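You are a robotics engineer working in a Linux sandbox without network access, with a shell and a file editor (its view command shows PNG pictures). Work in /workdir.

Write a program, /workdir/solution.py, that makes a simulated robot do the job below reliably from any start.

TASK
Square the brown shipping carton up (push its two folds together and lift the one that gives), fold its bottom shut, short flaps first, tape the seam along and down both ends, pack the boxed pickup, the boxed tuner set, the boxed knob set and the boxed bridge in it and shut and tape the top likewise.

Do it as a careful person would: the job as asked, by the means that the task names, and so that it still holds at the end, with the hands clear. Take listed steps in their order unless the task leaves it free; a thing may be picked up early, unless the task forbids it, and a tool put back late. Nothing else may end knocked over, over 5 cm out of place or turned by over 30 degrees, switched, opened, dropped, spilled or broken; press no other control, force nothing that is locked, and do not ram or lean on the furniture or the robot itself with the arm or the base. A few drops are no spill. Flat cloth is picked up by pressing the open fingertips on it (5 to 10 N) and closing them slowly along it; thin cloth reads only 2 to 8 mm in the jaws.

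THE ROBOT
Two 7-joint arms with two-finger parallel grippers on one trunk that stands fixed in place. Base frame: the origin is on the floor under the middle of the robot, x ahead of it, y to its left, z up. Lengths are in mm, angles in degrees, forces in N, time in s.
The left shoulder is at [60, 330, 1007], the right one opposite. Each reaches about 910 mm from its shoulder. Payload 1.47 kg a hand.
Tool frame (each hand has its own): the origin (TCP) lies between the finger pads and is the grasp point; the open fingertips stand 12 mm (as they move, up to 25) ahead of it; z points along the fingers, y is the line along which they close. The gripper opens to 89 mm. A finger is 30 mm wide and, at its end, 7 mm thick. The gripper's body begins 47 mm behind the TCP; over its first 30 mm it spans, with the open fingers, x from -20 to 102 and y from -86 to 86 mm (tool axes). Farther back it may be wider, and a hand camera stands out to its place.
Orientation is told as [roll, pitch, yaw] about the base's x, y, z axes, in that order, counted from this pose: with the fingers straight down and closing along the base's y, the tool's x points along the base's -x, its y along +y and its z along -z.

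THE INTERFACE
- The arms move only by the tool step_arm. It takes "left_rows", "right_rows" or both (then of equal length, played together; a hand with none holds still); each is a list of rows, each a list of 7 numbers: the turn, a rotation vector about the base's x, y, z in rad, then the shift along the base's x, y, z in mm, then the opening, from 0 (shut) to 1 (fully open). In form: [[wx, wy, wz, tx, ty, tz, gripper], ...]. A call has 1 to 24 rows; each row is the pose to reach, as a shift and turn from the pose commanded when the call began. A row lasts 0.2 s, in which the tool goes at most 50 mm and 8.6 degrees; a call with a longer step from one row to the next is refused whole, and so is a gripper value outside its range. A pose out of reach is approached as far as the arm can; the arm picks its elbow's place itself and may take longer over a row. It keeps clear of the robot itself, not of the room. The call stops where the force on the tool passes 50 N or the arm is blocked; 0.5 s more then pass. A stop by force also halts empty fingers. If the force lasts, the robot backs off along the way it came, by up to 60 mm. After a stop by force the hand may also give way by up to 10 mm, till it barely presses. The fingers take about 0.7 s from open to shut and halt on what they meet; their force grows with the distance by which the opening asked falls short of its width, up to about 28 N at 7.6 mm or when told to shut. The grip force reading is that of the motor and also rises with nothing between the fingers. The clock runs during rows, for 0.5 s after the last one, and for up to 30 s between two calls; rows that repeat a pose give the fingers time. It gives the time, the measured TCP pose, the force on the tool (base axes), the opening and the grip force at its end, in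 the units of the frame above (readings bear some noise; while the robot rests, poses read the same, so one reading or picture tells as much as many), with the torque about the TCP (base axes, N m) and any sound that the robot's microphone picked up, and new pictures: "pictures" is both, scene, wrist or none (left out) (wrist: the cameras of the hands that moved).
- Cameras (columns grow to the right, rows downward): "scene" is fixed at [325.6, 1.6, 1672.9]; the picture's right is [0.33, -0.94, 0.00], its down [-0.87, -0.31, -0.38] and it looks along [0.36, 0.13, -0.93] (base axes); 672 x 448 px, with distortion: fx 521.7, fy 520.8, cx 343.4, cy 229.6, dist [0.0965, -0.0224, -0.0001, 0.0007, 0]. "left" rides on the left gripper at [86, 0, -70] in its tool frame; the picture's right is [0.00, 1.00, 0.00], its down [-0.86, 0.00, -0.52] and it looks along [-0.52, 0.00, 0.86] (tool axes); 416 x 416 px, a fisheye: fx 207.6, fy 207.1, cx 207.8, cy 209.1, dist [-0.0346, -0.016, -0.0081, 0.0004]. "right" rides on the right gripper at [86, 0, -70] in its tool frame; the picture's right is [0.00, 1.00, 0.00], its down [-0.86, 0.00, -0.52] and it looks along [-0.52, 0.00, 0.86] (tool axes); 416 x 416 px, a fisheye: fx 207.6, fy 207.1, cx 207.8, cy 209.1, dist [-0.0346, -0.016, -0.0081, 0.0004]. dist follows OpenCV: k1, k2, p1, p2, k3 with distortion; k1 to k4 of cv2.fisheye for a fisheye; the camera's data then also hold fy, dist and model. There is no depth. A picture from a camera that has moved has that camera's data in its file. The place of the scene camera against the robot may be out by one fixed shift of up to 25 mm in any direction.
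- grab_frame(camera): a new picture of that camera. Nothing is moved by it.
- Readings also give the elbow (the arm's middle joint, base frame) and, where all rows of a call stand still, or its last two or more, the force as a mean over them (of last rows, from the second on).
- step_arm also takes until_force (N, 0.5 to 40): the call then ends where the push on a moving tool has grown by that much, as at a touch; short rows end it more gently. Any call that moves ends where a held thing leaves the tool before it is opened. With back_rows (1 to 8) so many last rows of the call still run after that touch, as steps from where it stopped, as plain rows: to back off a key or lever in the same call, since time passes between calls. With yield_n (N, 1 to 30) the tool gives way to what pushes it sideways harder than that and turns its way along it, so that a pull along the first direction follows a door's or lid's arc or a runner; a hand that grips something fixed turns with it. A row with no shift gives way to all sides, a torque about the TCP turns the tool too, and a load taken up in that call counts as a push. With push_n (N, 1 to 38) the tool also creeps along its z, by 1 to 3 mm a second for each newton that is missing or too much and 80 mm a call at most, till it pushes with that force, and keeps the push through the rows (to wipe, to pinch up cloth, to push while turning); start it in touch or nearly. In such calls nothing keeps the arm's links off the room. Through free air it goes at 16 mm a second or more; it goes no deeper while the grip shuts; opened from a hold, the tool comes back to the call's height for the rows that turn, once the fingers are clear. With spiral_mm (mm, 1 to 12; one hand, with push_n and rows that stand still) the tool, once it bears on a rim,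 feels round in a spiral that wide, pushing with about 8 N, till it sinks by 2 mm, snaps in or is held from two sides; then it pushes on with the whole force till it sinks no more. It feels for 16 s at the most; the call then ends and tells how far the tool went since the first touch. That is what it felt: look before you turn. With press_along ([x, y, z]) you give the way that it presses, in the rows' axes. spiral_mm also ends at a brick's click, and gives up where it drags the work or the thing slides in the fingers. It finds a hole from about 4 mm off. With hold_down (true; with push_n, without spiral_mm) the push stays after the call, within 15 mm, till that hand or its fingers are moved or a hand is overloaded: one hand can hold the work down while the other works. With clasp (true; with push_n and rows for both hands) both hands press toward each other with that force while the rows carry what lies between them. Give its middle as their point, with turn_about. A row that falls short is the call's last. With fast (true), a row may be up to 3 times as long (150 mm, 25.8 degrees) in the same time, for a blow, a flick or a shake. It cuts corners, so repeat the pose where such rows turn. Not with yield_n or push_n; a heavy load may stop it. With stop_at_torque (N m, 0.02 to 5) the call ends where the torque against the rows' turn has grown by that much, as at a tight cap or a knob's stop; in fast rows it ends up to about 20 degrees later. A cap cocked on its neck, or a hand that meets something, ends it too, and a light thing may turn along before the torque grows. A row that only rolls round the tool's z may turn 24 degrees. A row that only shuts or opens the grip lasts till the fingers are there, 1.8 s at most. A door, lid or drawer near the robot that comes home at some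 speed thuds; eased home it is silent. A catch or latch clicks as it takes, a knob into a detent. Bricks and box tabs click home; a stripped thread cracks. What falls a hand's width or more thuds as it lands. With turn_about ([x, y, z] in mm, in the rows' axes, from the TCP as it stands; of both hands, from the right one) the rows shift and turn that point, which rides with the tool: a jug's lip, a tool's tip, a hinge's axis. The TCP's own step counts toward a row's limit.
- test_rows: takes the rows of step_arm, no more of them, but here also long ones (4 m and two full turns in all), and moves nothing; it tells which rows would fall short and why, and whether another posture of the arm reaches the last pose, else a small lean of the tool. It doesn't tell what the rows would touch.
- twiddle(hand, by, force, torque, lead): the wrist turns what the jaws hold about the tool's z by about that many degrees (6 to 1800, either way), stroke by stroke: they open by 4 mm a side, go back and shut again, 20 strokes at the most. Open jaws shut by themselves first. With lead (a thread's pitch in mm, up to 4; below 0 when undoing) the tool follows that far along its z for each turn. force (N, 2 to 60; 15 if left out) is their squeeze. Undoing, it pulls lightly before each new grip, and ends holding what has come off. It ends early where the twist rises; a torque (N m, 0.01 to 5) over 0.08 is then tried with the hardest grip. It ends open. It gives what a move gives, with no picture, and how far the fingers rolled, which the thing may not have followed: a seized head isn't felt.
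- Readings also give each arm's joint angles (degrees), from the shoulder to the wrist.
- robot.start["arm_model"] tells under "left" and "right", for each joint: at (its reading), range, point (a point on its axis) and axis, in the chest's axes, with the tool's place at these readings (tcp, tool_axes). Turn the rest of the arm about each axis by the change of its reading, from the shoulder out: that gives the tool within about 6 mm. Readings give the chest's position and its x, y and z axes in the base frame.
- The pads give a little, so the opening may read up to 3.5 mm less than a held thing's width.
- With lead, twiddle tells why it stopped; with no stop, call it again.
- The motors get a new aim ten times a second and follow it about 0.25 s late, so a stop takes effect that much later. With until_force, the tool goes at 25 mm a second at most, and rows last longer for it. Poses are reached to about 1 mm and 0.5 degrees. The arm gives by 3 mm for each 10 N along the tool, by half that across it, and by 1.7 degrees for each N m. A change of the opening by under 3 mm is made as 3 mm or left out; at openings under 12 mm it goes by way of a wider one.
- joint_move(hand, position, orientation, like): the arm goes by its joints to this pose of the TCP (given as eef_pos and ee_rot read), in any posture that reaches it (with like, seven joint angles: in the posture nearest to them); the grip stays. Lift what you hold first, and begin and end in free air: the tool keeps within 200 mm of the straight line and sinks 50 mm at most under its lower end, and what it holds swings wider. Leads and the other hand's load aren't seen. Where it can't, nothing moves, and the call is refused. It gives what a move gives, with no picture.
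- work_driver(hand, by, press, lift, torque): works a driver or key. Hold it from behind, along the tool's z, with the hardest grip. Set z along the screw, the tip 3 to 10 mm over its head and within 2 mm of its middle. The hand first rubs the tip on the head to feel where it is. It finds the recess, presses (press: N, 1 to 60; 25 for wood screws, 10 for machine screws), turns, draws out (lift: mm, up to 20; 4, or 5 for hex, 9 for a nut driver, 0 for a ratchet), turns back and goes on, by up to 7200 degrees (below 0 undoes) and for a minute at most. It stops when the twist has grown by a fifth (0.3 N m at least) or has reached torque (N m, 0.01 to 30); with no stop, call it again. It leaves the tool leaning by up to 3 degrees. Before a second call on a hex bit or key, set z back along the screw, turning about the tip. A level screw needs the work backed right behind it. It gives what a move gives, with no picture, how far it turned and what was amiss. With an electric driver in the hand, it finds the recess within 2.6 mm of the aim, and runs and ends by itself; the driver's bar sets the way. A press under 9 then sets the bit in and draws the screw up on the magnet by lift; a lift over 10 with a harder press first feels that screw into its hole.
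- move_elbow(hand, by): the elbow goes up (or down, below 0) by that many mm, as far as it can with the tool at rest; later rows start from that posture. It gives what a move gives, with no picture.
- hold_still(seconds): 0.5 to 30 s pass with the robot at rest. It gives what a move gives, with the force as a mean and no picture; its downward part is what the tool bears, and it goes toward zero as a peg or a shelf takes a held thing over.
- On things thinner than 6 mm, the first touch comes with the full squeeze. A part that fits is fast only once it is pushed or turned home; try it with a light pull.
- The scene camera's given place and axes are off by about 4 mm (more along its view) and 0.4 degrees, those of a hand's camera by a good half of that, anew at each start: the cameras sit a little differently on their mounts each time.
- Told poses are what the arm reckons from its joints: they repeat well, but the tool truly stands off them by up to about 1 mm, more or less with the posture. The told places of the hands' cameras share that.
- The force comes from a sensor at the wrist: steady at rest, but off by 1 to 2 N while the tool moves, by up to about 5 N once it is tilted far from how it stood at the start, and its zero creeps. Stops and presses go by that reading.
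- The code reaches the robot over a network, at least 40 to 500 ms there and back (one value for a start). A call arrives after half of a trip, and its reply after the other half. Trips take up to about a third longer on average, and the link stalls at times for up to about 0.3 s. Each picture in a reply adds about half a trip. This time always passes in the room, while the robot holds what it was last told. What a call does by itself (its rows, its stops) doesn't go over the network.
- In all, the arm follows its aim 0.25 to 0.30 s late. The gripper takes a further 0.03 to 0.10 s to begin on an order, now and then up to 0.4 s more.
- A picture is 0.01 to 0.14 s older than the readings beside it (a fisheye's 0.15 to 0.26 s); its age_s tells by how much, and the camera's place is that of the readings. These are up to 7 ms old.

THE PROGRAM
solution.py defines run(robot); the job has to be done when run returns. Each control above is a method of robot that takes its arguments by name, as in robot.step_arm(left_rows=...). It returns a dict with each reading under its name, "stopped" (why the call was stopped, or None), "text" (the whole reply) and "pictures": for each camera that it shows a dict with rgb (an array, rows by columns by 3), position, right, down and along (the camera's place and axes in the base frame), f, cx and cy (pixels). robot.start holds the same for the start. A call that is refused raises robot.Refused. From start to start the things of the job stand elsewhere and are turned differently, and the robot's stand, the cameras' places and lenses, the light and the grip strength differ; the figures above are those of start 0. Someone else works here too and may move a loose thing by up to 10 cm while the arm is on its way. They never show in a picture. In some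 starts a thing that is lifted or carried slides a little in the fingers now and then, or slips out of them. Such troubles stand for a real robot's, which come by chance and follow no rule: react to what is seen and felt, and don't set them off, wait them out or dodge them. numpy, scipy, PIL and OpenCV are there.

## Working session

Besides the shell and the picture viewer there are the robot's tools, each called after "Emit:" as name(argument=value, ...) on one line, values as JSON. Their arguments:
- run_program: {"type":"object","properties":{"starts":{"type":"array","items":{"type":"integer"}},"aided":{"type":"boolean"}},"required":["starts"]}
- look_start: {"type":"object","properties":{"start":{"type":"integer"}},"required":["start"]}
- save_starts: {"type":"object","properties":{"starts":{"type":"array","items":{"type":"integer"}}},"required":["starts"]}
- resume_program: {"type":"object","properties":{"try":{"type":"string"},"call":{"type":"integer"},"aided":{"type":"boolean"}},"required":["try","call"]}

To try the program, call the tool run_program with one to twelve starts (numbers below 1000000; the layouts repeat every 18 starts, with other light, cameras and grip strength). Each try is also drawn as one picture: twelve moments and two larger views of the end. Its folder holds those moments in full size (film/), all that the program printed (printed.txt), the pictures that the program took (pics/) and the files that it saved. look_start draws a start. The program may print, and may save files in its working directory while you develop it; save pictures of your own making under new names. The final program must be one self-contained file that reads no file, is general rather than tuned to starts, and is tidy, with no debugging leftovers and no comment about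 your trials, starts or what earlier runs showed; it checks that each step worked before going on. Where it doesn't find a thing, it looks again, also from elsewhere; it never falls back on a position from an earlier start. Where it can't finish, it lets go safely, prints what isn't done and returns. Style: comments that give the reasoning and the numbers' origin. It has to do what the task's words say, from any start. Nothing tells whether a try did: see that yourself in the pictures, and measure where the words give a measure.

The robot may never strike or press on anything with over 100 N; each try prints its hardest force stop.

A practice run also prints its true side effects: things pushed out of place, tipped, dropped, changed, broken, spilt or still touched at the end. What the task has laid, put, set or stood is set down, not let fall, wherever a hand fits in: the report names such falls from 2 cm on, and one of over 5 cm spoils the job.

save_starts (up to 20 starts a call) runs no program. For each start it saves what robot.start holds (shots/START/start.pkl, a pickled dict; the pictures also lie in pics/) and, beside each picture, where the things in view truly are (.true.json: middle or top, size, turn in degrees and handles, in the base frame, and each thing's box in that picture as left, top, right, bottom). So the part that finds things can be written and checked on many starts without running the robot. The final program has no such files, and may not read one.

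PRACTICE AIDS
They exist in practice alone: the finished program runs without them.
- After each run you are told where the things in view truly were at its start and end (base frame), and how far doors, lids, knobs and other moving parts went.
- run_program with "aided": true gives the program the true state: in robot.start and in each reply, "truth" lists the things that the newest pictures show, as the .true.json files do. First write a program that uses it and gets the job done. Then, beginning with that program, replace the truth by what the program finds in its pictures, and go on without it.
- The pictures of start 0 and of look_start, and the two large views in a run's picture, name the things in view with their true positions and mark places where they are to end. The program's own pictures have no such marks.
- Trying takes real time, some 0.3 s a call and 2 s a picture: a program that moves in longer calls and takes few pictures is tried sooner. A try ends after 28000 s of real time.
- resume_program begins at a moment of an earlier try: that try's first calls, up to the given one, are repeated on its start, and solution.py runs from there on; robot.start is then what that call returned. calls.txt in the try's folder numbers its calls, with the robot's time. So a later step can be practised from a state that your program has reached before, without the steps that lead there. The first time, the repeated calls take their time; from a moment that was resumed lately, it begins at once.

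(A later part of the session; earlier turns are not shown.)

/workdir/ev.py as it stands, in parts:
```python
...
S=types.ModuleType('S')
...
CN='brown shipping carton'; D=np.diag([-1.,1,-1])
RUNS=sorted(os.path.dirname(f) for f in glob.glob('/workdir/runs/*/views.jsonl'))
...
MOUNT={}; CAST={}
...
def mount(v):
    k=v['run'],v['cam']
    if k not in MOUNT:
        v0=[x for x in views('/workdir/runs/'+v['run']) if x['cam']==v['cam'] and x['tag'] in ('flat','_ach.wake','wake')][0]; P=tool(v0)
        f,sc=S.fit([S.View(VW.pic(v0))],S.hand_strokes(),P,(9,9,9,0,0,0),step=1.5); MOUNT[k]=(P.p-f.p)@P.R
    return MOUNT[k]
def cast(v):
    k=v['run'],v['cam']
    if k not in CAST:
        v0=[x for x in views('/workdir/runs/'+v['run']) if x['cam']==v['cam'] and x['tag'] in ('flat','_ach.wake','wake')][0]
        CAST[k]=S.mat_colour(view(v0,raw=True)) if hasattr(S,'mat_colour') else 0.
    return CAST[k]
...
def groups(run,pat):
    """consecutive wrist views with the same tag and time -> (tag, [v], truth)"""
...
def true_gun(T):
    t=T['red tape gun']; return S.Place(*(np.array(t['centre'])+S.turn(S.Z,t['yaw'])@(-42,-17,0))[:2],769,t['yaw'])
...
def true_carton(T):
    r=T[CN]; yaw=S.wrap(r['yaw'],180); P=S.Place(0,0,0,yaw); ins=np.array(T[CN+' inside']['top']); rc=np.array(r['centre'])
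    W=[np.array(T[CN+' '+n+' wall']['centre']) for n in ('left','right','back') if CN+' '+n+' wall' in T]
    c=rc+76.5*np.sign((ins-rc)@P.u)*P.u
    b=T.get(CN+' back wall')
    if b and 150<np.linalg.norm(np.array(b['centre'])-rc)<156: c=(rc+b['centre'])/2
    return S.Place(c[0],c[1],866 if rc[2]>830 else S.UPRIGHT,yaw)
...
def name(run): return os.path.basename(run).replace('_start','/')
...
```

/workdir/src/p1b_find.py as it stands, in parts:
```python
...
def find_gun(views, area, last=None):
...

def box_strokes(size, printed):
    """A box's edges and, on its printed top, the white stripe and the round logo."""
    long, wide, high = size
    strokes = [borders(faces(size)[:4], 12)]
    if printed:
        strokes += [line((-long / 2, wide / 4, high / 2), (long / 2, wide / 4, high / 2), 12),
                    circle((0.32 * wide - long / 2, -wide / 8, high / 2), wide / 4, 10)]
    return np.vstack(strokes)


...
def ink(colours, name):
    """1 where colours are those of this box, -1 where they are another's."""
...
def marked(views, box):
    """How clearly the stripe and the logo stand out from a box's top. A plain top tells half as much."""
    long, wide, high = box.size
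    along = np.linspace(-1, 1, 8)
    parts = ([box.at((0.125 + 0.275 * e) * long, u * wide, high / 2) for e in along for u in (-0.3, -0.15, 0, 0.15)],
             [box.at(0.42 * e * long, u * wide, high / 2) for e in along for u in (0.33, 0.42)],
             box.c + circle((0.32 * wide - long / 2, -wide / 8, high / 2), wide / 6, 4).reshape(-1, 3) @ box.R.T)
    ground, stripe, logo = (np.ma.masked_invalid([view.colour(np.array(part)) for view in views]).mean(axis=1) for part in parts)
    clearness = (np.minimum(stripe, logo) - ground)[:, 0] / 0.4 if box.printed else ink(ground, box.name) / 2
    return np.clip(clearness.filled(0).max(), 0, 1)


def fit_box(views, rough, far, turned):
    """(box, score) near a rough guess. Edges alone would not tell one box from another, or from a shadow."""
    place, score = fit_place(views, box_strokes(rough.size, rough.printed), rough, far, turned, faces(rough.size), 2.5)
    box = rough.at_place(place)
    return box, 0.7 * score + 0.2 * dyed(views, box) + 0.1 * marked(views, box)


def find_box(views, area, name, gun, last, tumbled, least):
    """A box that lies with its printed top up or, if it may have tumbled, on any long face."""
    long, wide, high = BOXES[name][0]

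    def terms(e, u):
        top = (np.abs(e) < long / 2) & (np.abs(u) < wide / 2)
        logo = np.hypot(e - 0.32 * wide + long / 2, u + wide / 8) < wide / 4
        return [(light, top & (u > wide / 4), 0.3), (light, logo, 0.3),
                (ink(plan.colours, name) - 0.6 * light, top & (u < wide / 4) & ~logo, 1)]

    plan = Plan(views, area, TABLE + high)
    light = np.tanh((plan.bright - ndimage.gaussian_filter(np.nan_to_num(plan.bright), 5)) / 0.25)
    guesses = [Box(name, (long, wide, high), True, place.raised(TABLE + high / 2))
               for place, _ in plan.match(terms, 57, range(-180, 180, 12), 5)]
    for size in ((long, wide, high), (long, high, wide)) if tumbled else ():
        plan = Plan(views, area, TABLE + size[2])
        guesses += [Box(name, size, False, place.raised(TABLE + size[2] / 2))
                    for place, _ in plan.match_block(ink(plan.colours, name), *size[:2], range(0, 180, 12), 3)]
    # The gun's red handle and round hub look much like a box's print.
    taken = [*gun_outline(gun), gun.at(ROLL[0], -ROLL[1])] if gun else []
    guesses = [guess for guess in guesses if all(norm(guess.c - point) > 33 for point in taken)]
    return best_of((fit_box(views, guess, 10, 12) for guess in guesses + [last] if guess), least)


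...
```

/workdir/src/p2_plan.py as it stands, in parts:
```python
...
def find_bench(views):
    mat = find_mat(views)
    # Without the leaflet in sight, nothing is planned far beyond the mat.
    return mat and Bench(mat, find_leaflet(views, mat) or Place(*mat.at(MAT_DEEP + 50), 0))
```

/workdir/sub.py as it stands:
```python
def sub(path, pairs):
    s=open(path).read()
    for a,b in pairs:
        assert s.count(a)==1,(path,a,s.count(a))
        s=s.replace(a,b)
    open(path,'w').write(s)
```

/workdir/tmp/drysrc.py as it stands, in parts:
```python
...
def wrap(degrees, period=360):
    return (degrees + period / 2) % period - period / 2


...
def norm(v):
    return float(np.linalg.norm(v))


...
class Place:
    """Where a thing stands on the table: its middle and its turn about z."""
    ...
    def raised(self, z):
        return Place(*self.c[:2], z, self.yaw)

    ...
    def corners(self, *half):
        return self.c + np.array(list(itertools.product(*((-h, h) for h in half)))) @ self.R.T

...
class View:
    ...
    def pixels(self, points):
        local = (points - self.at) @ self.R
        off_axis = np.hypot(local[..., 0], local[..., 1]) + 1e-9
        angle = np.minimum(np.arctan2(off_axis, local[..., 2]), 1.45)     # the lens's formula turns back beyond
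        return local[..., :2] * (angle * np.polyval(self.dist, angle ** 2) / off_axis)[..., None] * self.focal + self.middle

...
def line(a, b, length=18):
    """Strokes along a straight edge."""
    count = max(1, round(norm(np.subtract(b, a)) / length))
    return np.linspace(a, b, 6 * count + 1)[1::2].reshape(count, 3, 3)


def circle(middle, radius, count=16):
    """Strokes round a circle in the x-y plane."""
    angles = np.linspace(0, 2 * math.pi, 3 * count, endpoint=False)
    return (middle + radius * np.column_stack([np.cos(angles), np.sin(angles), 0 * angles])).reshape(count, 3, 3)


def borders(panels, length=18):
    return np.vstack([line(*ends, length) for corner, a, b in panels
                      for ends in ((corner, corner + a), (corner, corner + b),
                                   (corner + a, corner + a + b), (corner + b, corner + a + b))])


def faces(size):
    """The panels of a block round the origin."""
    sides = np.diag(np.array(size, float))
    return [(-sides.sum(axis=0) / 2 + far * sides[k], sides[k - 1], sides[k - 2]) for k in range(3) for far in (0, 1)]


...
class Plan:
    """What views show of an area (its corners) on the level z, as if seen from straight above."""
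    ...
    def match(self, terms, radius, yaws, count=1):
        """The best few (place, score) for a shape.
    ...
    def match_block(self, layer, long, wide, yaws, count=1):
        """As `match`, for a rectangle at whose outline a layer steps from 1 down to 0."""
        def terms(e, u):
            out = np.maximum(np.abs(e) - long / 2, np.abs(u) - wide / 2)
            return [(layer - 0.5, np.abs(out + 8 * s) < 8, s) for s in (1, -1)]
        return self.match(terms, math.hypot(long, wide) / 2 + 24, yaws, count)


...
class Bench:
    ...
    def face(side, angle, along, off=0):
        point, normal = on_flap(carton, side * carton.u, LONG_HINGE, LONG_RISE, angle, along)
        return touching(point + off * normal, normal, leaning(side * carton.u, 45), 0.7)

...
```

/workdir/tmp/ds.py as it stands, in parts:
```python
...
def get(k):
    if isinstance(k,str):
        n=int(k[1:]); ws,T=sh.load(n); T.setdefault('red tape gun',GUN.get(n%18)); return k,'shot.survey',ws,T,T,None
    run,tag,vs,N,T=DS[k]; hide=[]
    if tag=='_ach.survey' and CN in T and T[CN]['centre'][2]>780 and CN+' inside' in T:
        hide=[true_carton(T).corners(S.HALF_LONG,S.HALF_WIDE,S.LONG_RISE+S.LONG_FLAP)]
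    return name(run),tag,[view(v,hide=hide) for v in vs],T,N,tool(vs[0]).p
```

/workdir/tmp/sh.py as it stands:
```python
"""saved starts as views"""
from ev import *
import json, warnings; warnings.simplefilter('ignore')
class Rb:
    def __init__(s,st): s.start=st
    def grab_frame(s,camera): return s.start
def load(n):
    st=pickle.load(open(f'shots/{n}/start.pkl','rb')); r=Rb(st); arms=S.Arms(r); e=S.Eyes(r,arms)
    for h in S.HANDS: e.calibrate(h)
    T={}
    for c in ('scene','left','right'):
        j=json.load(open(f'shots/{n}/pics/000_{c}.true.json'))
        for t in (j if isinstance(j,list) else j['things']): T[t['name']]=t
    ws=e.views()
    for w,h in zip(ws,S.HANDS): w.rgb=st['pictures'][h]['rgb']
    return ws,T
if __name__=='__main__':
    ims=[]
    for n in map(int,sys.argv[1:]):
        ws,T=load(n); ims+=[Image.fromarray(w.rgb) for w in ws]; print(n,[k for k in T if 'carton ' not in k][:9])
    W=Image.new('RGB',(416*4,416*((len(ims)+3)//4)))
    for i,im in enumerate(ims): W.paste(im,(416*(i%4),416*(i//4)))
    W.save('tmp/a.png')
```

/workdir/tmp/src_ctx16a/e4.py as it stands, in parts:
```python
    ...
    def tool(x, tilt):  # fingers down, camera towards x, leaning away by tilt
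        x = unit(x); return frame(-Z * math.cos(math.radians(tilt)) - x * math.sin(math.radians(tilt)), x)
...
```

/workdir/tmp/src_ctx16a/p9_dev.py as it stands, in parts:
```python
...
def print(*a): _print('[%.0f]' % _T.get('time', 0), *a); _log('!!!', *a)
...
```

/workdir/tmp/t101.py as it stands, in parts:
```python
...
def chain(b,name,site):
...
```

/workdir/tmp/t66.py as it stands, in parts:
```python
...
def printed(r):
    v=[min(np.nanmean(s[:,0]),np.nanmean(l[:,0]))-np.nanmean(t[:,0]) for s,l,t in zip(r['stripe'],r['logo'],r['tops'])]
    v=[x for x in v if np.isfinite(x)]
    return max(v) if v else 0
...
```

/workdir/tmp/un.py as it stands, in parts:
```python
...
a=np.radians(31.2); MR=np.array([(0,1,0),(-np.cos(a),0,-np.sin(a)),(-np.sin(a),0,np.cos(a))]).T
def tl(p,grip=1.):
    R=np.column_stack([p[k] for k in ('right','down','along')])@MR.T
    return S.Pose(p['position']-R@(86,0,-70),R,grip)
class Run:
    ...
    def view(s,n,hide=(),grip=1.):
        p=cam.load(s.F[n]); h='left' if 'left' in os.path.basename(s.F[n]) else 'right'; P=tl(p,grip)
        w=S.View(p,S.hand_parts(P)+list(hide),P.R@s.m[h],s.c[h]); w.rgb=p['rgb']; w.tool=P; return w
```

View /workdir/tmp/a.png

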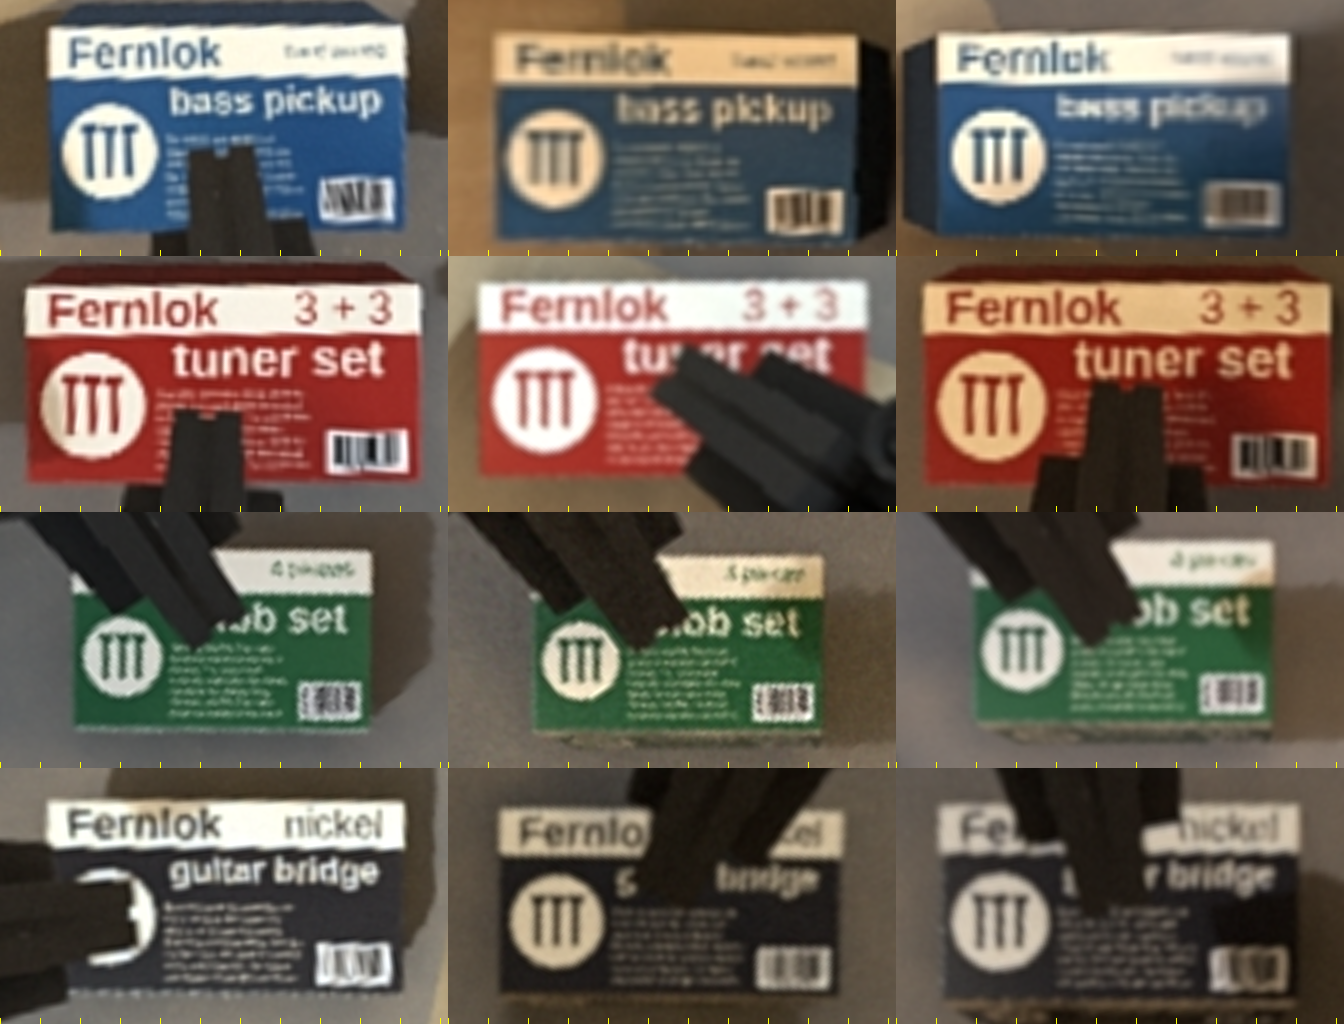

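```bash
cd /workdir && cat ev.py; ls tmp/*.py | tr '\n' ' '; grep -l "find_box" tmp/*.py | tr '\n' ' '; cat runs/061_start334/printed.txt | cut -c1-150 | head; ls runs/061_start334/pics | grep png | tail -80 | tr '\n' ' '
```

```text
"""dev harness for the eyes"""
import sys, glob, re, time, types, pickle, os, numpy as np, cv2
from scipy.spatial.transform import Rotation as Rot
import views as VW
from PIL import Image
from montage import montage
S=types.ModuleType('S')
exec(compile(''.join(open(f).read() for f in ['src/p0_head.py','src/p1a_fit.py']+[f for f in ['src/p1b_find.py','src/p2_plan.py','src/p3_steps.py'] if os.path.exists(f)]),'S','exec'),S.__dict__)
CN='brown shipping carton'; D=np.diag([-1.,1,-1])
RUNS=sorted(os.path.dirname(f) for f in glob.glob('/workdir/runs/*/views.jsonl'))
_c={}
def views(run):
    if run not in _c: _c[run]=VW.views(run)
    return _c[run]
def pose(v,h):
    n=v['now']; return S.Pose(np.array(n[h+'_eef_pos']),Rot.from_euler('xyz',n[h+'_ee_rot'],degrees=True).as_matrix()@D,n[h+'_grip_width']/89)
MOUNT={}; CAST={}
def tool(v):
    """tool pose from the told camera"""
    p=VW.pic(v); a=np.radians(31.2); MR=np.array([(0,1,0),(-np.cos(a),0,-np.sin(a)),(-np.sin(a),0,np.cos(a))]).T
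    R=np.column_stack([p[k] for k in ('right','down','along')])@MR.T
    return S.Pose(p['position']-R@(86,0,-70),R,v['now'][v['cam']+'_grip_width']/89)
def mount(v):
    k=v['run'],v['cam']
    if k not in MOUNT:
        v0=[x for x in views('/workdir/runs/'+v['run']) if x['cam']==v['cam'] and x['tag'] in ('flat','_ach.wake','wake')][0]; P=tool(v0)
        f,sc=S.fit([S.View(VW.pic(v0))],S.hand_strokes(),P,(9,9,9,0,0,0),step=1.5); MOUNT[k]=(P.p-f.p)@P.R
    return MOUNT[k]
def cast(v):
    k=v['run'],v['cam']
    if k not in CAST:
        v0=[x for x in views('/workdir/runs/'+v['run']) if x['cam']==v['cam'] and x['tag'] in ('flat','_ach.wake','wake')][0]
        CAST[k]=S.mat_colour(view(v0,raw=True)) if hasattr(S,'mat_colour') else 0.
    return CAST[k]
def view(v,raw=False,hide=()):
    p=VW.pic(v); h=v['cam']; o='left' if h=='right' else 'right'; P=tool(v)
    w=S.View(p,S.hand_parts(P)+[S.hand_outline(pose(v,o))]+list(hide),P.R@mount(v),0. if raw else cast(v)); w.rgb=p['rgb']; return w
def groups(run,pat):
    """consecutive wrist views with the same tag and time -> (tag, [v], truth)"""
    G=[]; T={}
    for v in views(run):
        T={**T,**v['T']}
        if v['cam']=='scene': continue
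        if G and G[-1][0]==v['tag'] and G[-1][1][0]['now']['time']==v['now']['time'] and G[-1][1][-1]['cam']!=v['cam']: G[-1][1].append(v); G[-1][2]=T
        else: G.append([v['tag'],[v],T])
    return [g for g in G if re.fullmatch(pat,g[0])]
def draw(w,*sets,scale=2,mask=False):
    im=w.rgb.copy()
    if mask: im[w.hidden]=im[w.hidden]//2+np.uint8((60,0,60))
    im=cv2.resize(im,None,fx=scale,fy=scale,interpolation=cv2.INTER_CUBIC)
    for st,col in zip(sets,((0,255,0),(0,255,255),(255,0,255))):
        for p in ((w.pixels(st.reshape(-1,3))+.5)*scale-.5): cv2.circle(im,(int(round(p[0])),int(round(p[1]))),1,col,-1)
    return Image.fromarray(im)
def true_flat(T):
    t=T[CN+' back wall']; v=-S.unit(t['axis']); c=np.array(t['centre'])+75*np.cross(S.Z,v); return S.Place(c[0],c[1],740,S.bearing(v))
def true_gun(T):
    t=T['red tape gun']; return S.Place(*(np.array(t['centre'])+S.turn(S.Z,t['yaw'])@(-42,-17,0))[:2],769,t['yaw'])
def true_box(T,n): t=T['boxed '+n]; return S.Place(*t['centre'],t['yaw'])
def true_carton(T):
    r=T[CN]; yaw=S.wrap(r['yaw'],180); P=S.Place(0,0,0,yaw); ins=np.array(T[CN+' inside']['top']); rc=np.array(r['centre'])
    W=[np.array(T[CN+' '+n+' wall']['centre']) for n in ('left','right','back') if CN+' '+n+' wall' in T]
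    c=rc+76.5*np.sign((ins-rc)@P.u)*P.u
    b=T.get(CN+' back wall')
    if b and 150<np.linalg.norm(np.array(b['centre'])-rc)<156: c=(rc+b['centre'])/2
    return S.Place(c[0],c[1],866 if rc[2]>830 else S.UPRIGHT,yaw)
def err(a,b,period=360):
    d=(a.c-b.c)@b.R; return np.array([d[0],d[1],S.wrap(a.yaw-b.yaw,period)])
def name(run): return os.path.basename(run).replace('_start','/')
def show(c):
    c=np.nan_to_num(c,nan=-2); b,wa,gr=c.transpose(2,0,1); G=b+2*gr/3; Rr=b-gr/3+wa/2; B=b-gr/3-wa/2
    return Image.fromarray(np.uint8(np.clip(np.exp(np.dstack([Rr,G,B]))*110-10,0,255)))
def patch(w,p,z,half=(50,70),px=0.8):
    U,E=np.meshgrid(np.arange(half[0],-half[0],-px),np.arange(half[1],-half[1],-px))
    return w.colour(p.c+np.dstack([E,U,0*E+z])@p.R.T)
def true_seat(v,T):
    t=T['red tape gun']; p,R=tool(v)[:2]
    C=R.T@(np.array(t['centre'])-p); H=R.T@(np.array(t['handles'][0])-p)
    d=np.degrees(np.arctan2((C-H)[2],(C-H)[0])); Rg=S.turn(S.Y,-d); return S.Pose(C-Rg@(42,C[1],0),Rg),d
def true_flaps(T,place):
    end='bottom' if place.c[2]>830 else 'top'; F={}
    for n in ('left','right','front','back'):
        t=T.get(f'{CN} {n} {end} flap')
        if t:
            d=(np.array(t['pivot'])-place.c)@place.R
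            F[('far' if d[0]>0 else 'near') if abs(d[0])>abs(d[1]) else ('left' if d[1]>0 else 'right')]=t['now']
    return {k:F.get(k,np.nan) for k in S.FLAPS}
def true_Box(T,n): return S.Box(n,S.BOXES[n][0],True,true_box(T,n))
class FakeArms:
    def __init__(s,v): s.v=v; s.now={}
    def pose(s,h): return tool(s.v) if h==s.v['cam'] else pose(s.v,h)
def eyes(v):
    e=S.Eyes(None,FakeArms(v)); e.picture=lambda h: VW.pic(v); e.mount[v['cam']]=mount(v); e.cast[v['cam']]=cast(v); return e
tmp/audit.py tmp/drysrc.py tmp/ds.py tmp/e15a.py tmp/e15b.py tmp/e15c.py tmp/e50.py tmp/e51.py tmp/e52.py tmp/e53.py tmp/e54.py tmp/e55.py tmp/e56.py tmp/ed.py tmp/ed1.py tmp/ed2.py tmp/ed3.py tmp/ed4.py tmp/ed5.py tmp/ed5b.py tmp/ed6.py tmp/ed7.py tmp/ed8.py tmp/ed9.py tmp/ends.py tmp/final_v1.py tmp/final_v2.py tmp/final_v3.py tmp/hook1.py tmp/p2_old.py tmp/p2_v3.py tmp/rip.py tmp/seats.py tmp/sh.py tmp/sq.py tmp/sq2.py tmp/t1.py tmp/t10.py tmp/t100.py tmp/t101.py tmp/t102.py tmp/t103.py tmp/t104.py tmp/t105.py tmp/t11.py tmp/t110.py tmp/t111.py tmp/t112.py tmp/t113.py tmp/t114.py tmp/t115.py tmp/t12.py tmp/t13.py tmp/t14.py tmp/t15.py tmp/t16.py tmp/t17.py tmp/t18.py tmp/t19.py tmp/t2.py tmp/t20.py tmp/t21.py tmp/t22.py tmp/t3.py tmp/t30.py tmp/t4.py tmp/t40.py tmp/t41.py tmp/t42.py tmp/t5.py tmp/t50.py tmp/t51.py tmp/t52.py tmp/t53.py tmp/t6.py tmp/t60.py tmp/t61.py tmp/t62.py tmp/t63.py tmp/t64.py tmp/t65.py tmp/t66.py tmp/t67.py tmp/t68.py tmp/t69.py tmp/t7.py tmp/t70.py tmp/t8.py tmp/t80.py tmp/t81.py tmp/t82.py tmp/t83.py tmp/t9.py tmp/t90.py tmp/t91.py tmp/t92.py tmp/t93.py tmp/t94.py tmp/t95.py tmp/t96.py tmp/t97.py tmp/t98.py tmp/t99.py tmp/un.py tmp/x1.py tmp/x2.py tmp/x3.py tmp/x4.py tmp/x5.py tmp/drysrc.py tmp/e50.py tmp/e51.py tmp/final_v1.py tmp/final_v2.py tmp/final_v3.py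 tmp/t10.py tmp/t11.py tmp/t12.py tmp/t63.py tmp/t69.py tmp/t80.py tmp/t81.py tmp/t94.py tmp/x2.py tmp/x3.py Trying to pack the pickup: the pickup left the left hand.
Trying to pack the pickup: the pickup is no longer where it was.
Trying to pack the bridge: the bridge left the right hand.
Trying to pack the bridge: the bridge left the right hand.
Trying to pack the bridge: not to be seen: bridge.
Trying to pack the bridge: not to be seen: bridge.
Trying to pack the bridge: not to be seen: bridge.
Stopped: five tries to pack the bridge failed. Not done: pack the bridge; fold the short top flaps; fold the long top flaps; tape the top; put the gun
249_left.png 250_right.png 253_left.png 254_right.png 258_left.png 260_left.png 267_left.png 268_right.png 278_left.png 279_right.png 283_left.png 285_left.png 291_left.png 294_left.png 296_left.png 303_left.png 306_left.png 308_left.png 314_left.png 315_right.png 325_left.png 326_right.png 332_right.png 334_right.png 341_left.png 342_right.png 352_left.png 353_right.png 356_right.png 358_right.png 370_left.png 371_right.png 374_left.png 375_right.png 377_left.png 378_right.png 380_left.png 381_right.png 387_right.png 389_right.png 396_left.png 397_right.png 399_left.png 400_right.png 402_left.png 403_right.png 405_left.png 406_right.png 409_left.png 410_right.png 412_left.png 413_right.png 415_left.png 416_right.png 418_left.png 419_right.png 421_left.png 422_right.png 424_left.png 425_right.png 427_left.png 428_right.png 430_left.png 431_right.png 433_left.png 434_right.png 437_left.png 438_right.png 440_left.png 441_right.png 443_left.png 444_right.png 446_left.png 447_right.png 449_left.png 450_right.png 452_left.png 453_right.png 455_left.png 456_right.png 
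```

```bash
cd /workdir && cat tmp/t94.py; echo -----; cat tmp/t80.py; echo -----; cat tmp/t81.py; cat > tmp/t116.py <<'E'
import sys; sys.path.insert(0,'/workdir/tmp')
from un import *
import cv2
r=Run('061_start334')
tiles=[]
for n in (396,397,399,400,402,403,405,406):
    v=r.view(n); im=v.rgb.copy()
    px=v.pixels(np.array([[628,-156,760.]]))[0]
    x,y=np.clip(px,60,356).astype(int)
    crop=cv2.resize(im[y-60:y+60,x-60:x+60],None,fx=2.6,fy=2.6,interpolation=cv2.INTER_CUBIC)
    cv2.putText(crop,str(n),(5,20),0,.6,(255,255,255),2); tiles.append(crop)
cv2.imwrite('tmp/a.png',np.vstack([np.hstack(tiles[:4]),np.hstack(tiles[4:])])[...,::-1])
E
./py tmp/t116.py
```

```text
"""benches of all layouts from real pictures"""
from un import *
B={}
for d in sorted(glob.glob('/workdir/runs/0[67]*_start*'),reverse=True):
    n=int(d.split('start')[-1])
    if n%18 in B: continue
    try: r=Run(os.path.basename(d))
    except Exception as e: continue
    ids=[k for k,f in r.F.items() if np.linalg.norm(np.abs(tl(cam.load(f)).p)-(520,200,1060))<4][2:4]
    V=[r.view(k) for k in ids]; b=S.find_bench(V); mat=S.find_mat(V)
    gun=S.find_gun(V,b.area); flat=S.find_flat(V,b.area)
    boxes={k:S.find_box(V,b.area,k,gun,None,False,0.6) for k in S.BOXES}
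    if not(gun and flat and all(boxes.values())): continue
    t=lambda p:(*map(float,p.c),p.yaw)
    B[n%18]=dict(mat=t(mat),leaflet=t(b.leaflet),gun=t(gun),flat=t(flat),boxes={k:t(v) for k,v in boxes.items()})
    print(n%18,n,'mat',mat,'leaflet',b.leaflet,'boxes',*boxes.values(),flush=True)
    if len(B)==18: break
pickle.dump(B,open('tmp/benches.pkl','wb'))
-----
from un import *
r=Run('061_start334'); hide=[S.Place(481,49,S.UPRIGHT,-6).corners(S.HALF_LONG,S.HALF_WIDE,126)]
V=[r.view(n,hide) for n in (396,397,399,400,402,403,405,406)]
b=S.find_bench(V[:2]); gun=S.find_gun(V[:2],b.area); print(gun)
keep=S.best_of; S.best_of=lambda f,l:sorted(f,key=lambda x:-x[1])
for nm,ws in [('2',V[:2]),('4',V[:4]),('6',V[:6]),('8',V),('only2',V[2:4]),('only3',V[4:6]),('only4',V[6:])]:
    F=S.find_box(ws,b.area,'bridge',gun,None,True,0)
    print(nm,[(f,f.printed,round(float(s),2)) for f,s in F[:4]])
t=S.Box('bridge',S.BOXES['bridge'][0],True,S.Place(628,-156,754,-88))
for k in (2,4,6,8): print(k,S.fit_box(V[:k],t,10,12),S.dyed(V[:k],t),S.marked(V[:k],t))
-----
"""pair-only scores at the later viewpoints"""
from ds import *
keep=S.best_of; out=[]
runs=[r for r in RUNS if int(r.split('/')[-1][:3])>=44][int(sys.argv[1])::2]
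for run in runs:
    try: G=groups(run,r'.*survey')
    except Exception as e: continue
    cnt=0; bench=None
    for tag,vs,T in G:
        if len(vs)<2: continue
        p=tool(vs[0]).p; k=int(np.argmin([np.hypot(p[0]-x,abs(p[1])-y) for x,y in ((520,200),(600,150),(560,420),(430,300))]))
        if bench is None:
            bench=S.find_bench([view(v) for v in vs])
        if k==0 or not bench or 'red tape gun' not in T: continue
        cnt+=1
        if cnt>6: break
        hide=[true_carton(T).corners(S.HALF_LONG,S.HALF_WIDE,S.LONG_RISE+S.LONG_FLAP)] if CN in T and T[CN]['centre'][2]>780 and CN+' inside' in T else []
        ws=[view(v,hide=hide) for v in vs]
        for n in S.BOXES:
            t=T.get('boxed '+n)
            if not t: continue
            S.best_of=lambda f,l:list(f); F=S.find_box(ws,bench.area,n,true_gun(T),None,True,0); S.best_of=keep
            near=lambda b:np.linalg.norm((b.c-t['centre'])[:2])<35 and t['centre'][2]<765
            a=max([f for f in F if near(f[0])],key=lambda f:f[1],default=None); b=max([f for f in F if not near(f[0])],key=lambda f:f[1],default=None)
            out.append((name(run),k,n,a and round(float(a[1]),2),a and round(np.linalg.norm((a[0].c-t['centre'])[:2])),b and round(float(b[1]),2),b and b[0].printed,b and b[0].c[:2].round().tolist(),
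                        b and [m for m in S.BOXES if 'boxed '+m in T and np.linalg.norm((b[0].c-T['boxed '+m]['centre'])[:2])<40]))
pickle.dump(out,open('tmp/t81_%s.pkl'%sys.argv[1],'wb'))
```

View /workdir/tmp/a.png

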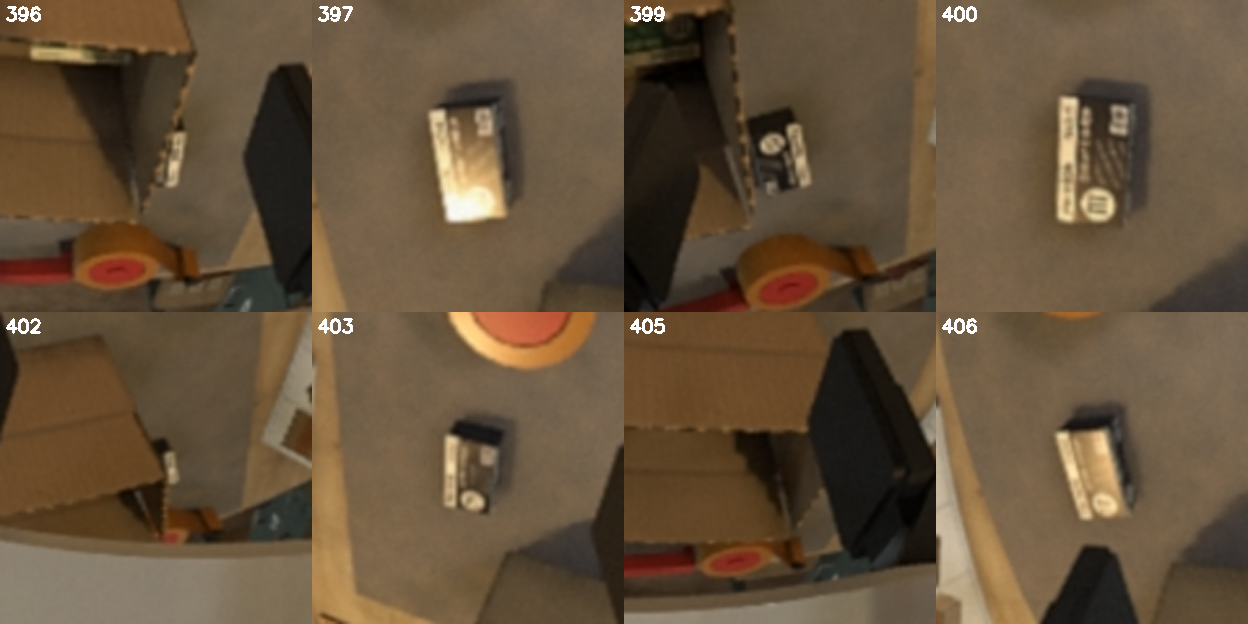

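```bash
cd /workdir && mkdir -p tmp/src_v3 && cp src/p*.py tmp/src_v3/
cat > tmp/ed20.py <<'E'
from sub import sub
sub('src/p1b_find.py',[
('''def box_strokes(size, printed):
    """A box's edges and, on its printed top, the white stripe and the round logo."""
    long, wide, high = size
    strokes = [borders(faces(size)[:4], 12)]
    if printed:
        strokes += [line((-long / 2, wide / 4, high / 2), (long / 2, wide / 4, high / 2), 12),
                    circle((0.32 * wide - long / 2, -wide / 8, high / 2), wide / 4, 10)]
    return np.vstack(strokes)
''','''def logo_disc(size):
    """Middle and radius of the logo on a box's printed face; a white stripe covers that face's last quarter."""
    long, wide, high = size
    return np.array([-0.335 * long, -wide / 8, high / 2]), min(0.134 * long, 0.31 * wide)


def box_strokes(size, printed):
    """A box's edges and, on a printed top, those of the stripe and the logo."""
    long, wide, high = size
    strokes = [borders(faces(size)[:4], 12)]
    if printed:
        strokes += [line((-long / 2, wide / 4, high / 2), (long / 2, wide / 4, high / 2), 12), circle(*logo_disc(size), 10)]
    return np.vstack(strokes)
'''),
('''    along = np.linspace(-1, 1, 8)
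''','''    along, (middle, radius) = np.linspace(-1, 1, 8), logo_disc(box.size)
'''),
('''circle((0.32 * wide - long / 2, -wide / 8, high / 2), wide / 6, 4)''','''circle(middle, 0.7 * radius, 4)'''),
('''def find_box(views, area, name, gun, last, tumbled, least):
    """A box that lies with its printed top up or, if it may have tumbled, on any long face."""
    long, wide, high = BOXES[name][0]

    def terms(e, u):
        top = (np.abs(e) < long / 2) & (np.abs(u) < wide / 2)
        logo = np.hypot(e - 0.32 * wide + long / 2, u + wide / 8) < wide / 4
        return [(light, top & (u > wide / 4), 0.3), (light, logo, 0.3),
                (ink(plan.colours, name) - 0.6 * light, top & (u < wide / 4) & ~logo, 1)]

    plan = Plan(views, area, TABLE + high)
    light = np.tanh((plan.bright - ndimage.gaussian_filter(np.nan_to_num(plan.bright), 5)) / 0.25)
    guesses = [Box(name, (long, wide, high), True, place.raised(TABLE + high / 2))
               for place, _ in plan.match(terms, 57, range(-180, 180, 12), 5)]
    for size in ((long, wide, high), (long, high, wide)) if tumbled else ():
        plan = Plan(views, area, TABLE + size[2])
        guesses += [Box(name, size, False, place.raised(TABLE + size[2] / 2))
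                    for place, _ in plan.match_block(ink(plan.colours, name), *size[:2], range(0, 180, 12), 3)]
''','''def box_guesses(views, area, name, size, plain):
    """Where a box may lie with a face of this size up: a printed one or, if asked for, a plain one."""
    long, wide, high = size
    middle, radius = logo_disc(size)
    plan = Plan(views, area, TABLE + high)
    own = ink(plan.colours, name)
    light = np.tanh((plan.bright - ndimage.gaussian_filter(np.nan_to_num(plan.bright), 5)) / 0.25)

    def terms(e, u):
        top = (np.abs(e) < long / 2) & (np.abs(u) < wide / 2)
        logo = np.hypot(e - middle[0], u - middle[1]) < radius
        return [(light, top & (u > wide / 4), 0.3), (light, logo, 0.3), (own - 0.6 * light, top & (u < wide / 4) & ~logo, 1)]

    found = {True: plan.match(terms, 57, range(-180, 180, 12), 5),
             False: plan.match_block(own, long, wide, range(0, 180, 12), 3) if plain else []}
    return [Box(name, size, printed, place.raised(TABLE + high / 2)) for printed in found for place, _ in found[printed]]


def find_box(views, area, name, gun, last, tumbled, least):
    """A box that lies as it came or, if it may have tumbled, on any long face. One wide and one narrow face are printed."""
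    long, wide, high = BOXES[name][0]
    guesses = [guess for size in ((long, wide, high), (long, high, wide))[:1 + tumbled]
               for guess in box_guesses(views, area, name, size, tumbled)]
'''),
])
E
./py tmp/ed20.py && cat > tmp/t117.py <<'E'
from un import *
import time
keep=S.best_of
for run,ids,c,true in (('073_start516',(359,360,363,364,367,368,371,372),S.Place(490,-20,S.UPRIGHT,-13),[S.Box('bridge',(88,28,48),p,S.Place(656,-112,764,y)) for p,y in ((1,79),(1,-101),(0,79))]),
                       ('061_start334',(396,397,399,400,402,403,405,406),S.Place(481,49,S.UPRIGHT,-6),[S.Box('bridge',S.BOXES['bridge'][0],True,S.Place(628,-156,754,-88))])):
    r=Run(run); hide=[c.corners(S.HALF_LONG,S.HALF_WIDE,126)]
    V=[r.view(n,hide) for n in ids]
    S.best_of=keep
    first=[k for k,f in r.F.items() if np.linalg.norm(np.abs(tl(cam.load(f)).p)-(520,200,1060))<4][2:4]
    b=S.find_bench([r.view(k) for k in first]); gun=S.find_gun(V[:2],b.area); print(run,gun)
    S.best_of=lambda f,l:sorted(f,key=lambda x:-x[1])
    for nm,ws in [('2',V[:2]),('4',V[:4]),('6',V[:6]),('8',V),('only2',V[2:4]),('only3',V[4:6]),('only4',V[6:])]:
        t0=time.process_time(); F=S.find_box(ws,b.area,'bridge',gun,None,True,0)
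        print(nm,'%.1fs'%(time.process_time()-t0),[(f,int(f.size[1]),f.printed,round(float(s),2)) for f,s in F[:3]],'| true',[round(float(S.fit_box(ws,t,10,12)[1]),2) for t in true])
E
./py tmp/t117.py
```

```text
073_start516 (555, -394) turned 2
2 1.2s [((330, -163) turned -96, 28, True, 0.59), ((327, -218) turned 94, 28, False, 0.5), ((656, -69) turned 106, 28, True, 0.45)] | true [0.6, 0.53, 0.56]
4 1.6s [((331, -163) turned -96, 28, True, 0.57), ((656, -51) turned 108, 28, True, 0.51), ((328, -218) turned 90, 28, False, 0.5)] | true [0.63, 0.52, 0.57]
6 2.0s [((331, -165) turned -93, 28, True, 0.55), ((657, -47) turned 103, 28, True, 0.53), ((328, -218) turned 92, 28, False, 0.5)] | true [0.65, 0.53, 0.6]
8 2.3s [((657, -54) turned 106, 28, True, 0.53), ((659, -67) turned 100, 48, True, 0.49), ((330, -232) turned 93, 28, False, 0.47)] | true [0.65, 0.53, 0.6]
only2 1.0s [((656, -51) turned 108, 28, True, 0.53), ((322, -138) turned -109, 48, True, 0.51), ((335, -139) turned -92, 28, True, 0.48)] | true [0.64, 0.52, 0.57]
only3 1.2s [((660, -113) turned 78, 28, True, 0.68), ((327, -360) turned 92, 28, False, 0.54), ((328, -363) turned 94, 28, True, 0.53)] | true [0.68, 0.54, 0.62]
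only4 1.5s [((323, -244) turned -103, 28, True, 0.51), ((648, -158) turned -132, 48, True, 0.5), ((317, -293) turned -105, 28, True, 0.49)] | true [0.66, 0.55, 0.58]
061_start334 (522, -388) turned 6
2 1.2s [((328, -163) turned -95, 28, True, 0.61), ((822, -229) turned -43, 48, True, 0.49), ((325, 183) turned -91, 28, True, 0.49)] | true [0.65]
4 1.8s [((329, -163) turned -94, 28, True, 0.57), ((329, -136) turned -92, 28, True, 0.54), ((330, 184) turned -98, 28, True, 0.53)] | true [0.67]
6 1.9s [((329, -165) turned -93, 28, True, 0.56), ((621, -154) turned -103, 48, True, 0.55), ((329, -136) turned -92, 28, True, 0.54)] | true [0.61]
8 2.3s [((330, -165) turned -94, 28, True, 0.53), ((331, -118) turned -89, 28, True, 0.51), ((611, -167) turned 119, 48, True, 0.48)] | true [0.61]
only2 1.7s [((629, -155) turned -88, 48, True, 0.71), ((632, -154) turned -89, 28, True, 0.58), ((331, -115) turned -90, 28, True, 0.56)] | true [0.7]
only3 1.3s [((629, -155) turned -88, 48, True, 0.63), ((621, -155) turned -103, 48, True, 0.62), ((611, -168) turned 125, 48, True, 0.51)] | true [0.62]
only4 1.4s [((797, -273) turned 104, 28, False, 0.46), ((571, -484) turned -11, 28, True, 0.46), ((834, -263) turned 160, 48, False, 0.45)] | true [0.64]
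```

```bash
cd /workdir && cat tmp/ds.py; cat > tmp/t118.py <<'E'
"""survey pairs with truth -> pickle of light records (views are rebuilt on demand)"""
from ds import *
out=[]
for run in [r for r in RUNS if int(r.split('/')[-1][:3])>=51]:
    try: G=groups(run,r'.*survey')
    except Exception as e: print(run,e); continue
    bench=None; n=0
    for tag,vs,T in G:
        if len(vs)<2: continue
        if bench is None: bench=S.find_bench([view(v) for v in vs])
        if not bench or 'red tape gun' not in T: continue
        p=tool(vs[0]).p; k=int(np.argmin([np.hypot(p[0]-x,abs(p[1])-y) for x,y in ((520,200),(600,150),(560,420),(430,300))]))
        out.append(dict(run=run,tag=tag,vs=vs,T=T,k=k,area=bench.area,mount={v['cam']:mount(v) for v in vs},cast={v['cam']:cast(v) for v in vs}))
pickle.dump(out,open('tmp/surveys.pkl','wb')); print(len(out), sum('pack' in o['tag'] or o['vs'][0]['now']['time']>250 for o in out))
E
time ./py tmp/t118.py
```

```text
"""all groups of views with truth: G[i]=(name,tag,views(),T,N)"""
import sys; sys.path.insert(0,'/workdir/tmp')
from ev import *
import sh, lay, warnings; warnings.simplefilter('ignore')
DS,M,C=pickle.load(open('tmp/ds.pkl','rb')); MOUNT.update(M); CAST.update(C)
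GUN={}
for run,tag,vs,N,T in DS:
    if tag=='wake.survey' and 'red tape gun' in T: GUN[int(run.split('start')[1])%18]=T['red tape gun']
def keys():
    K=[]; cnt={}
    for i,(run,tag,vs,N,T) in enumerate(DS):
        if 'red tape gun' not in T: continue
        if not [n for n in S.BOXES if 'boxed '+n in N and N['boxed '+n]['centre'][2]<760]: continue
        if 'approach' in tag and (i//2)%2: continue
        if tag=='_ach.survey':
            cnt[run]=cnt.get(run,0)+1
            if cnt[run]>3 or name(run) in('044/4','044/9'): continue
        K.append(i)
    return K+['s%d'%n for n in range(200,260)]+['s%d'%n for n in range(18)]
def get(k):
    if isinstance(k,str):
        n=int(k[1:]); ws,T=sh.load(n); T.setdefault('red tape gun',GUN.get(n%18)); return k,'shot.survey',ws,T,T,None
    run,tag,vs,N,T=DS[k]; hide=[]
    if tag=='_ach.survey' and CN in T and T[CN]['centre'][2]>780 and CN+' inside' in T:
        hide=[true_carton(T).corners(S.HALF_LONG,S.HALF_WIDE,S.LONG_RISE+S.LONG_FLAP)]
    return name(run),tag,[view(v,hide=hide) for v in vs],T,N,tool(vs[0]).p
304 109
real	0m28.822s
user	0m27.274s
sys	0m0.677s
```

```bash
cd /workdir && cat > tmp/sv.py <<'E'
from ds import *
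import un
SV=pickle.load(open('tmp/surveys.pkl','rb'))
for o in SV:
    for h in o['mount']: MOUNT[o['vs'][0]['run'],h]=o['mount'][h]; CAST[o['vs'][0]['run'],h]=o['cast'][h]
def tbox(T,n):
    t=T.get('boxed '+n)
    if not t: return None
    l,w,h=S.BOXES[n][0]; z=t['centre'][2]-740
    if abs(z-h/2)<2.5: size=(l,w,h)
    elif abs(z-w/2)<2.5 and t['tilt']>80: size=(l,h,w)
    else: return None
    if CN in T and T[CN]['centre'][2]>780 and CN+' inside' in T and true_carton(T).gap(np.array([t['centre']]),S.HALF_LONG,S.HALF_WIDE)<0: return None
    return S.Box(n,size,True,S.Place(*t['centre'],t['yaw']))
def cases(step=1,off=0):
    for o in SV[off::step]:
        T=o['T']; N={**o['vs'][0]['T'],**o['vs'][1]['T']}
        hide=[true_carton(T).corners(S.HALF_LONG,S.HALF_WIDE,S.LONG_RISE+S.LONG_FLAP)] if CN in T and T[CN]['centre'][2]>780 and CN+' inside' in T else []
        yield f"{name(o['run'])}@{o['vs'][0]['now']['time']:.0f}v{o['k']}",[view(v,hide=hide) for v in o['vs']],o['area'],true_gun(T),{n:tbox(N,n) for n in S.BOXES},T
def hard():
    for run,ids,c,true in (('073_start516',(359,360,363,364,367,368,371,372),S.Place(490,-20,S.UPRIGHT,-13),S.Box('bridge',(88,28,48),True,S.Place(656,-112,764,79))),
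                       ('061_start334',(396,397,399,400,402,403,405,406),S.Place(481,49,S.UPRIGHT,-6),S.Box('bridge',S.BOXES['bridge'][0],True,S.Place(628,-156,754,-88)))):
        r=un.Run(run); hide=[c.corners(S.HALF_LONG,S.HALF_WIDE,126)]; V=[r.view(n,hide) for n in ids]
        first=[k for k,f in r.F.items() if np.linalg.norm(np.abs(un.tl(un.cam.load(f)).p)-(520,200,1060))<4][2:4]
        b=S.find_bench([r.view(k) for k in first]); gun=S.find_gun(V[:2],b.area)
        for k in range(4): yield f'{run}v{k}',V[2*k:2*k+2],b.area,gun,{'bridge':true},{}
def near(g,t,d=10,a=12): return np.linalg.norm((g.c-t.c)[:2])<d and abs(S.wrap(g.yaw-t.yaw,180))<a
E
cat > tmp/t119.py <<'E'
from sv import *
import itertools
from scipy import ndimage
def edge_guesses(views,area,size,mode,count=6):
    long,wide,high=size
    plan=S.Plan(views,area,740+high)
    g=np.sqrt(sum((np.gradient(plan.colours,axis=k)*(2,3,5))**2 for k in (0,1)).sum(axis=2))
    edges=g/(g+0.3)
    def terms(e,u):
        out=np.maximum(np.abs(e)-long/2,np.abs(u)-wide/2)
        if mode==0: return [(edges-.3,np.abs(out)<2.5,1),(edges-.3,np.abs(out-14)<6,-1)]
        if mode==1: return [(edges-.3,np.abs(out)<2.5,1),(edges-.3,np.abs(out-20)<8,-1)]
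        if mode==2: return [(edges-.3,np.abs(out)<2.5,1),(edges-.3,np.abs(out-9)<4,-.7)]
        if mode==3: return [(edges-.3,np.abs(out+2)<4,1),(edges-.3,np.abs(out-12)<7,-1)]
    return [p for p,_ in plan.match(terms,np.hypot(long,wide)/2+24,range(0,180,12),count)]
R=[]
for nm,ws,area,gun,B,T in itertools.chain(hard(),cases(4)):
    for n,t in B.items():
        if not t: continue
        sc=S.fit_box(ws,t,10,12)[1]
        if sc<0.55: continue
        old=any(near(g,t) for g in S.box_guesses(ws,area,n,tuple(t.size),False))
        ranks=[next((i for i,g in enumerate(edge_guesses(ws,area,t.size,m,20)) if near(g,t)),99) for m in range(4)]
        R.append((old,*ranks))
        if not old: print(nm,n,round(sc,2),ranks)
R=np.array(R); print(len(R),'old',R[:,0].mean(),[[round((R[:,1+m]<k).mean(),2) for k in (4,8,12)] for m in range(4)])
E
time ./py tmp/t119.py
```

```text
073_start516v0 bridge 0.6 [3, 1, 3, 3]
073_start516v1 bridge 0.64 [0, 0, 0, 0]
073_start516v3 bridge 0.66 [99, 99, 99, 99]
061_start334v0 bridge 0.65 [0, 0, 0, 0]
061_start334v3 bridge 0.64 [0, 0, 0, 2]
059/127@40v0 bridge 0.68 [2, 1, 99, 3]
059/130@512v0 bridge 0.71 [0, 1, 5, 1]
062/334@44v1 knob set 0.7 [0, 0, 0, 0]
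066/334@46v1 knob set 0.7 [0, 0, 0, 0]
067/125@599v0 bridge 0.75 [99, 99, 99, 99]
072/448@15v0 knob set 0.75 [99, 99, 99, 99]
261 old 0.9578544061302682 [[np.float64(0.63), np.float64(0.72), np.float64(0.75)], [np.float64(0.67), np.float64(0.71), np.float64(0.73)], [np.float64(0.66), np.float64(0.8), np.float64(0.84)], [np.float64(0.52), np.float64(0.67), np.float64(0.7)]]
real	3m56.616s
user	3m53.903s
sys	0m0.485s
```

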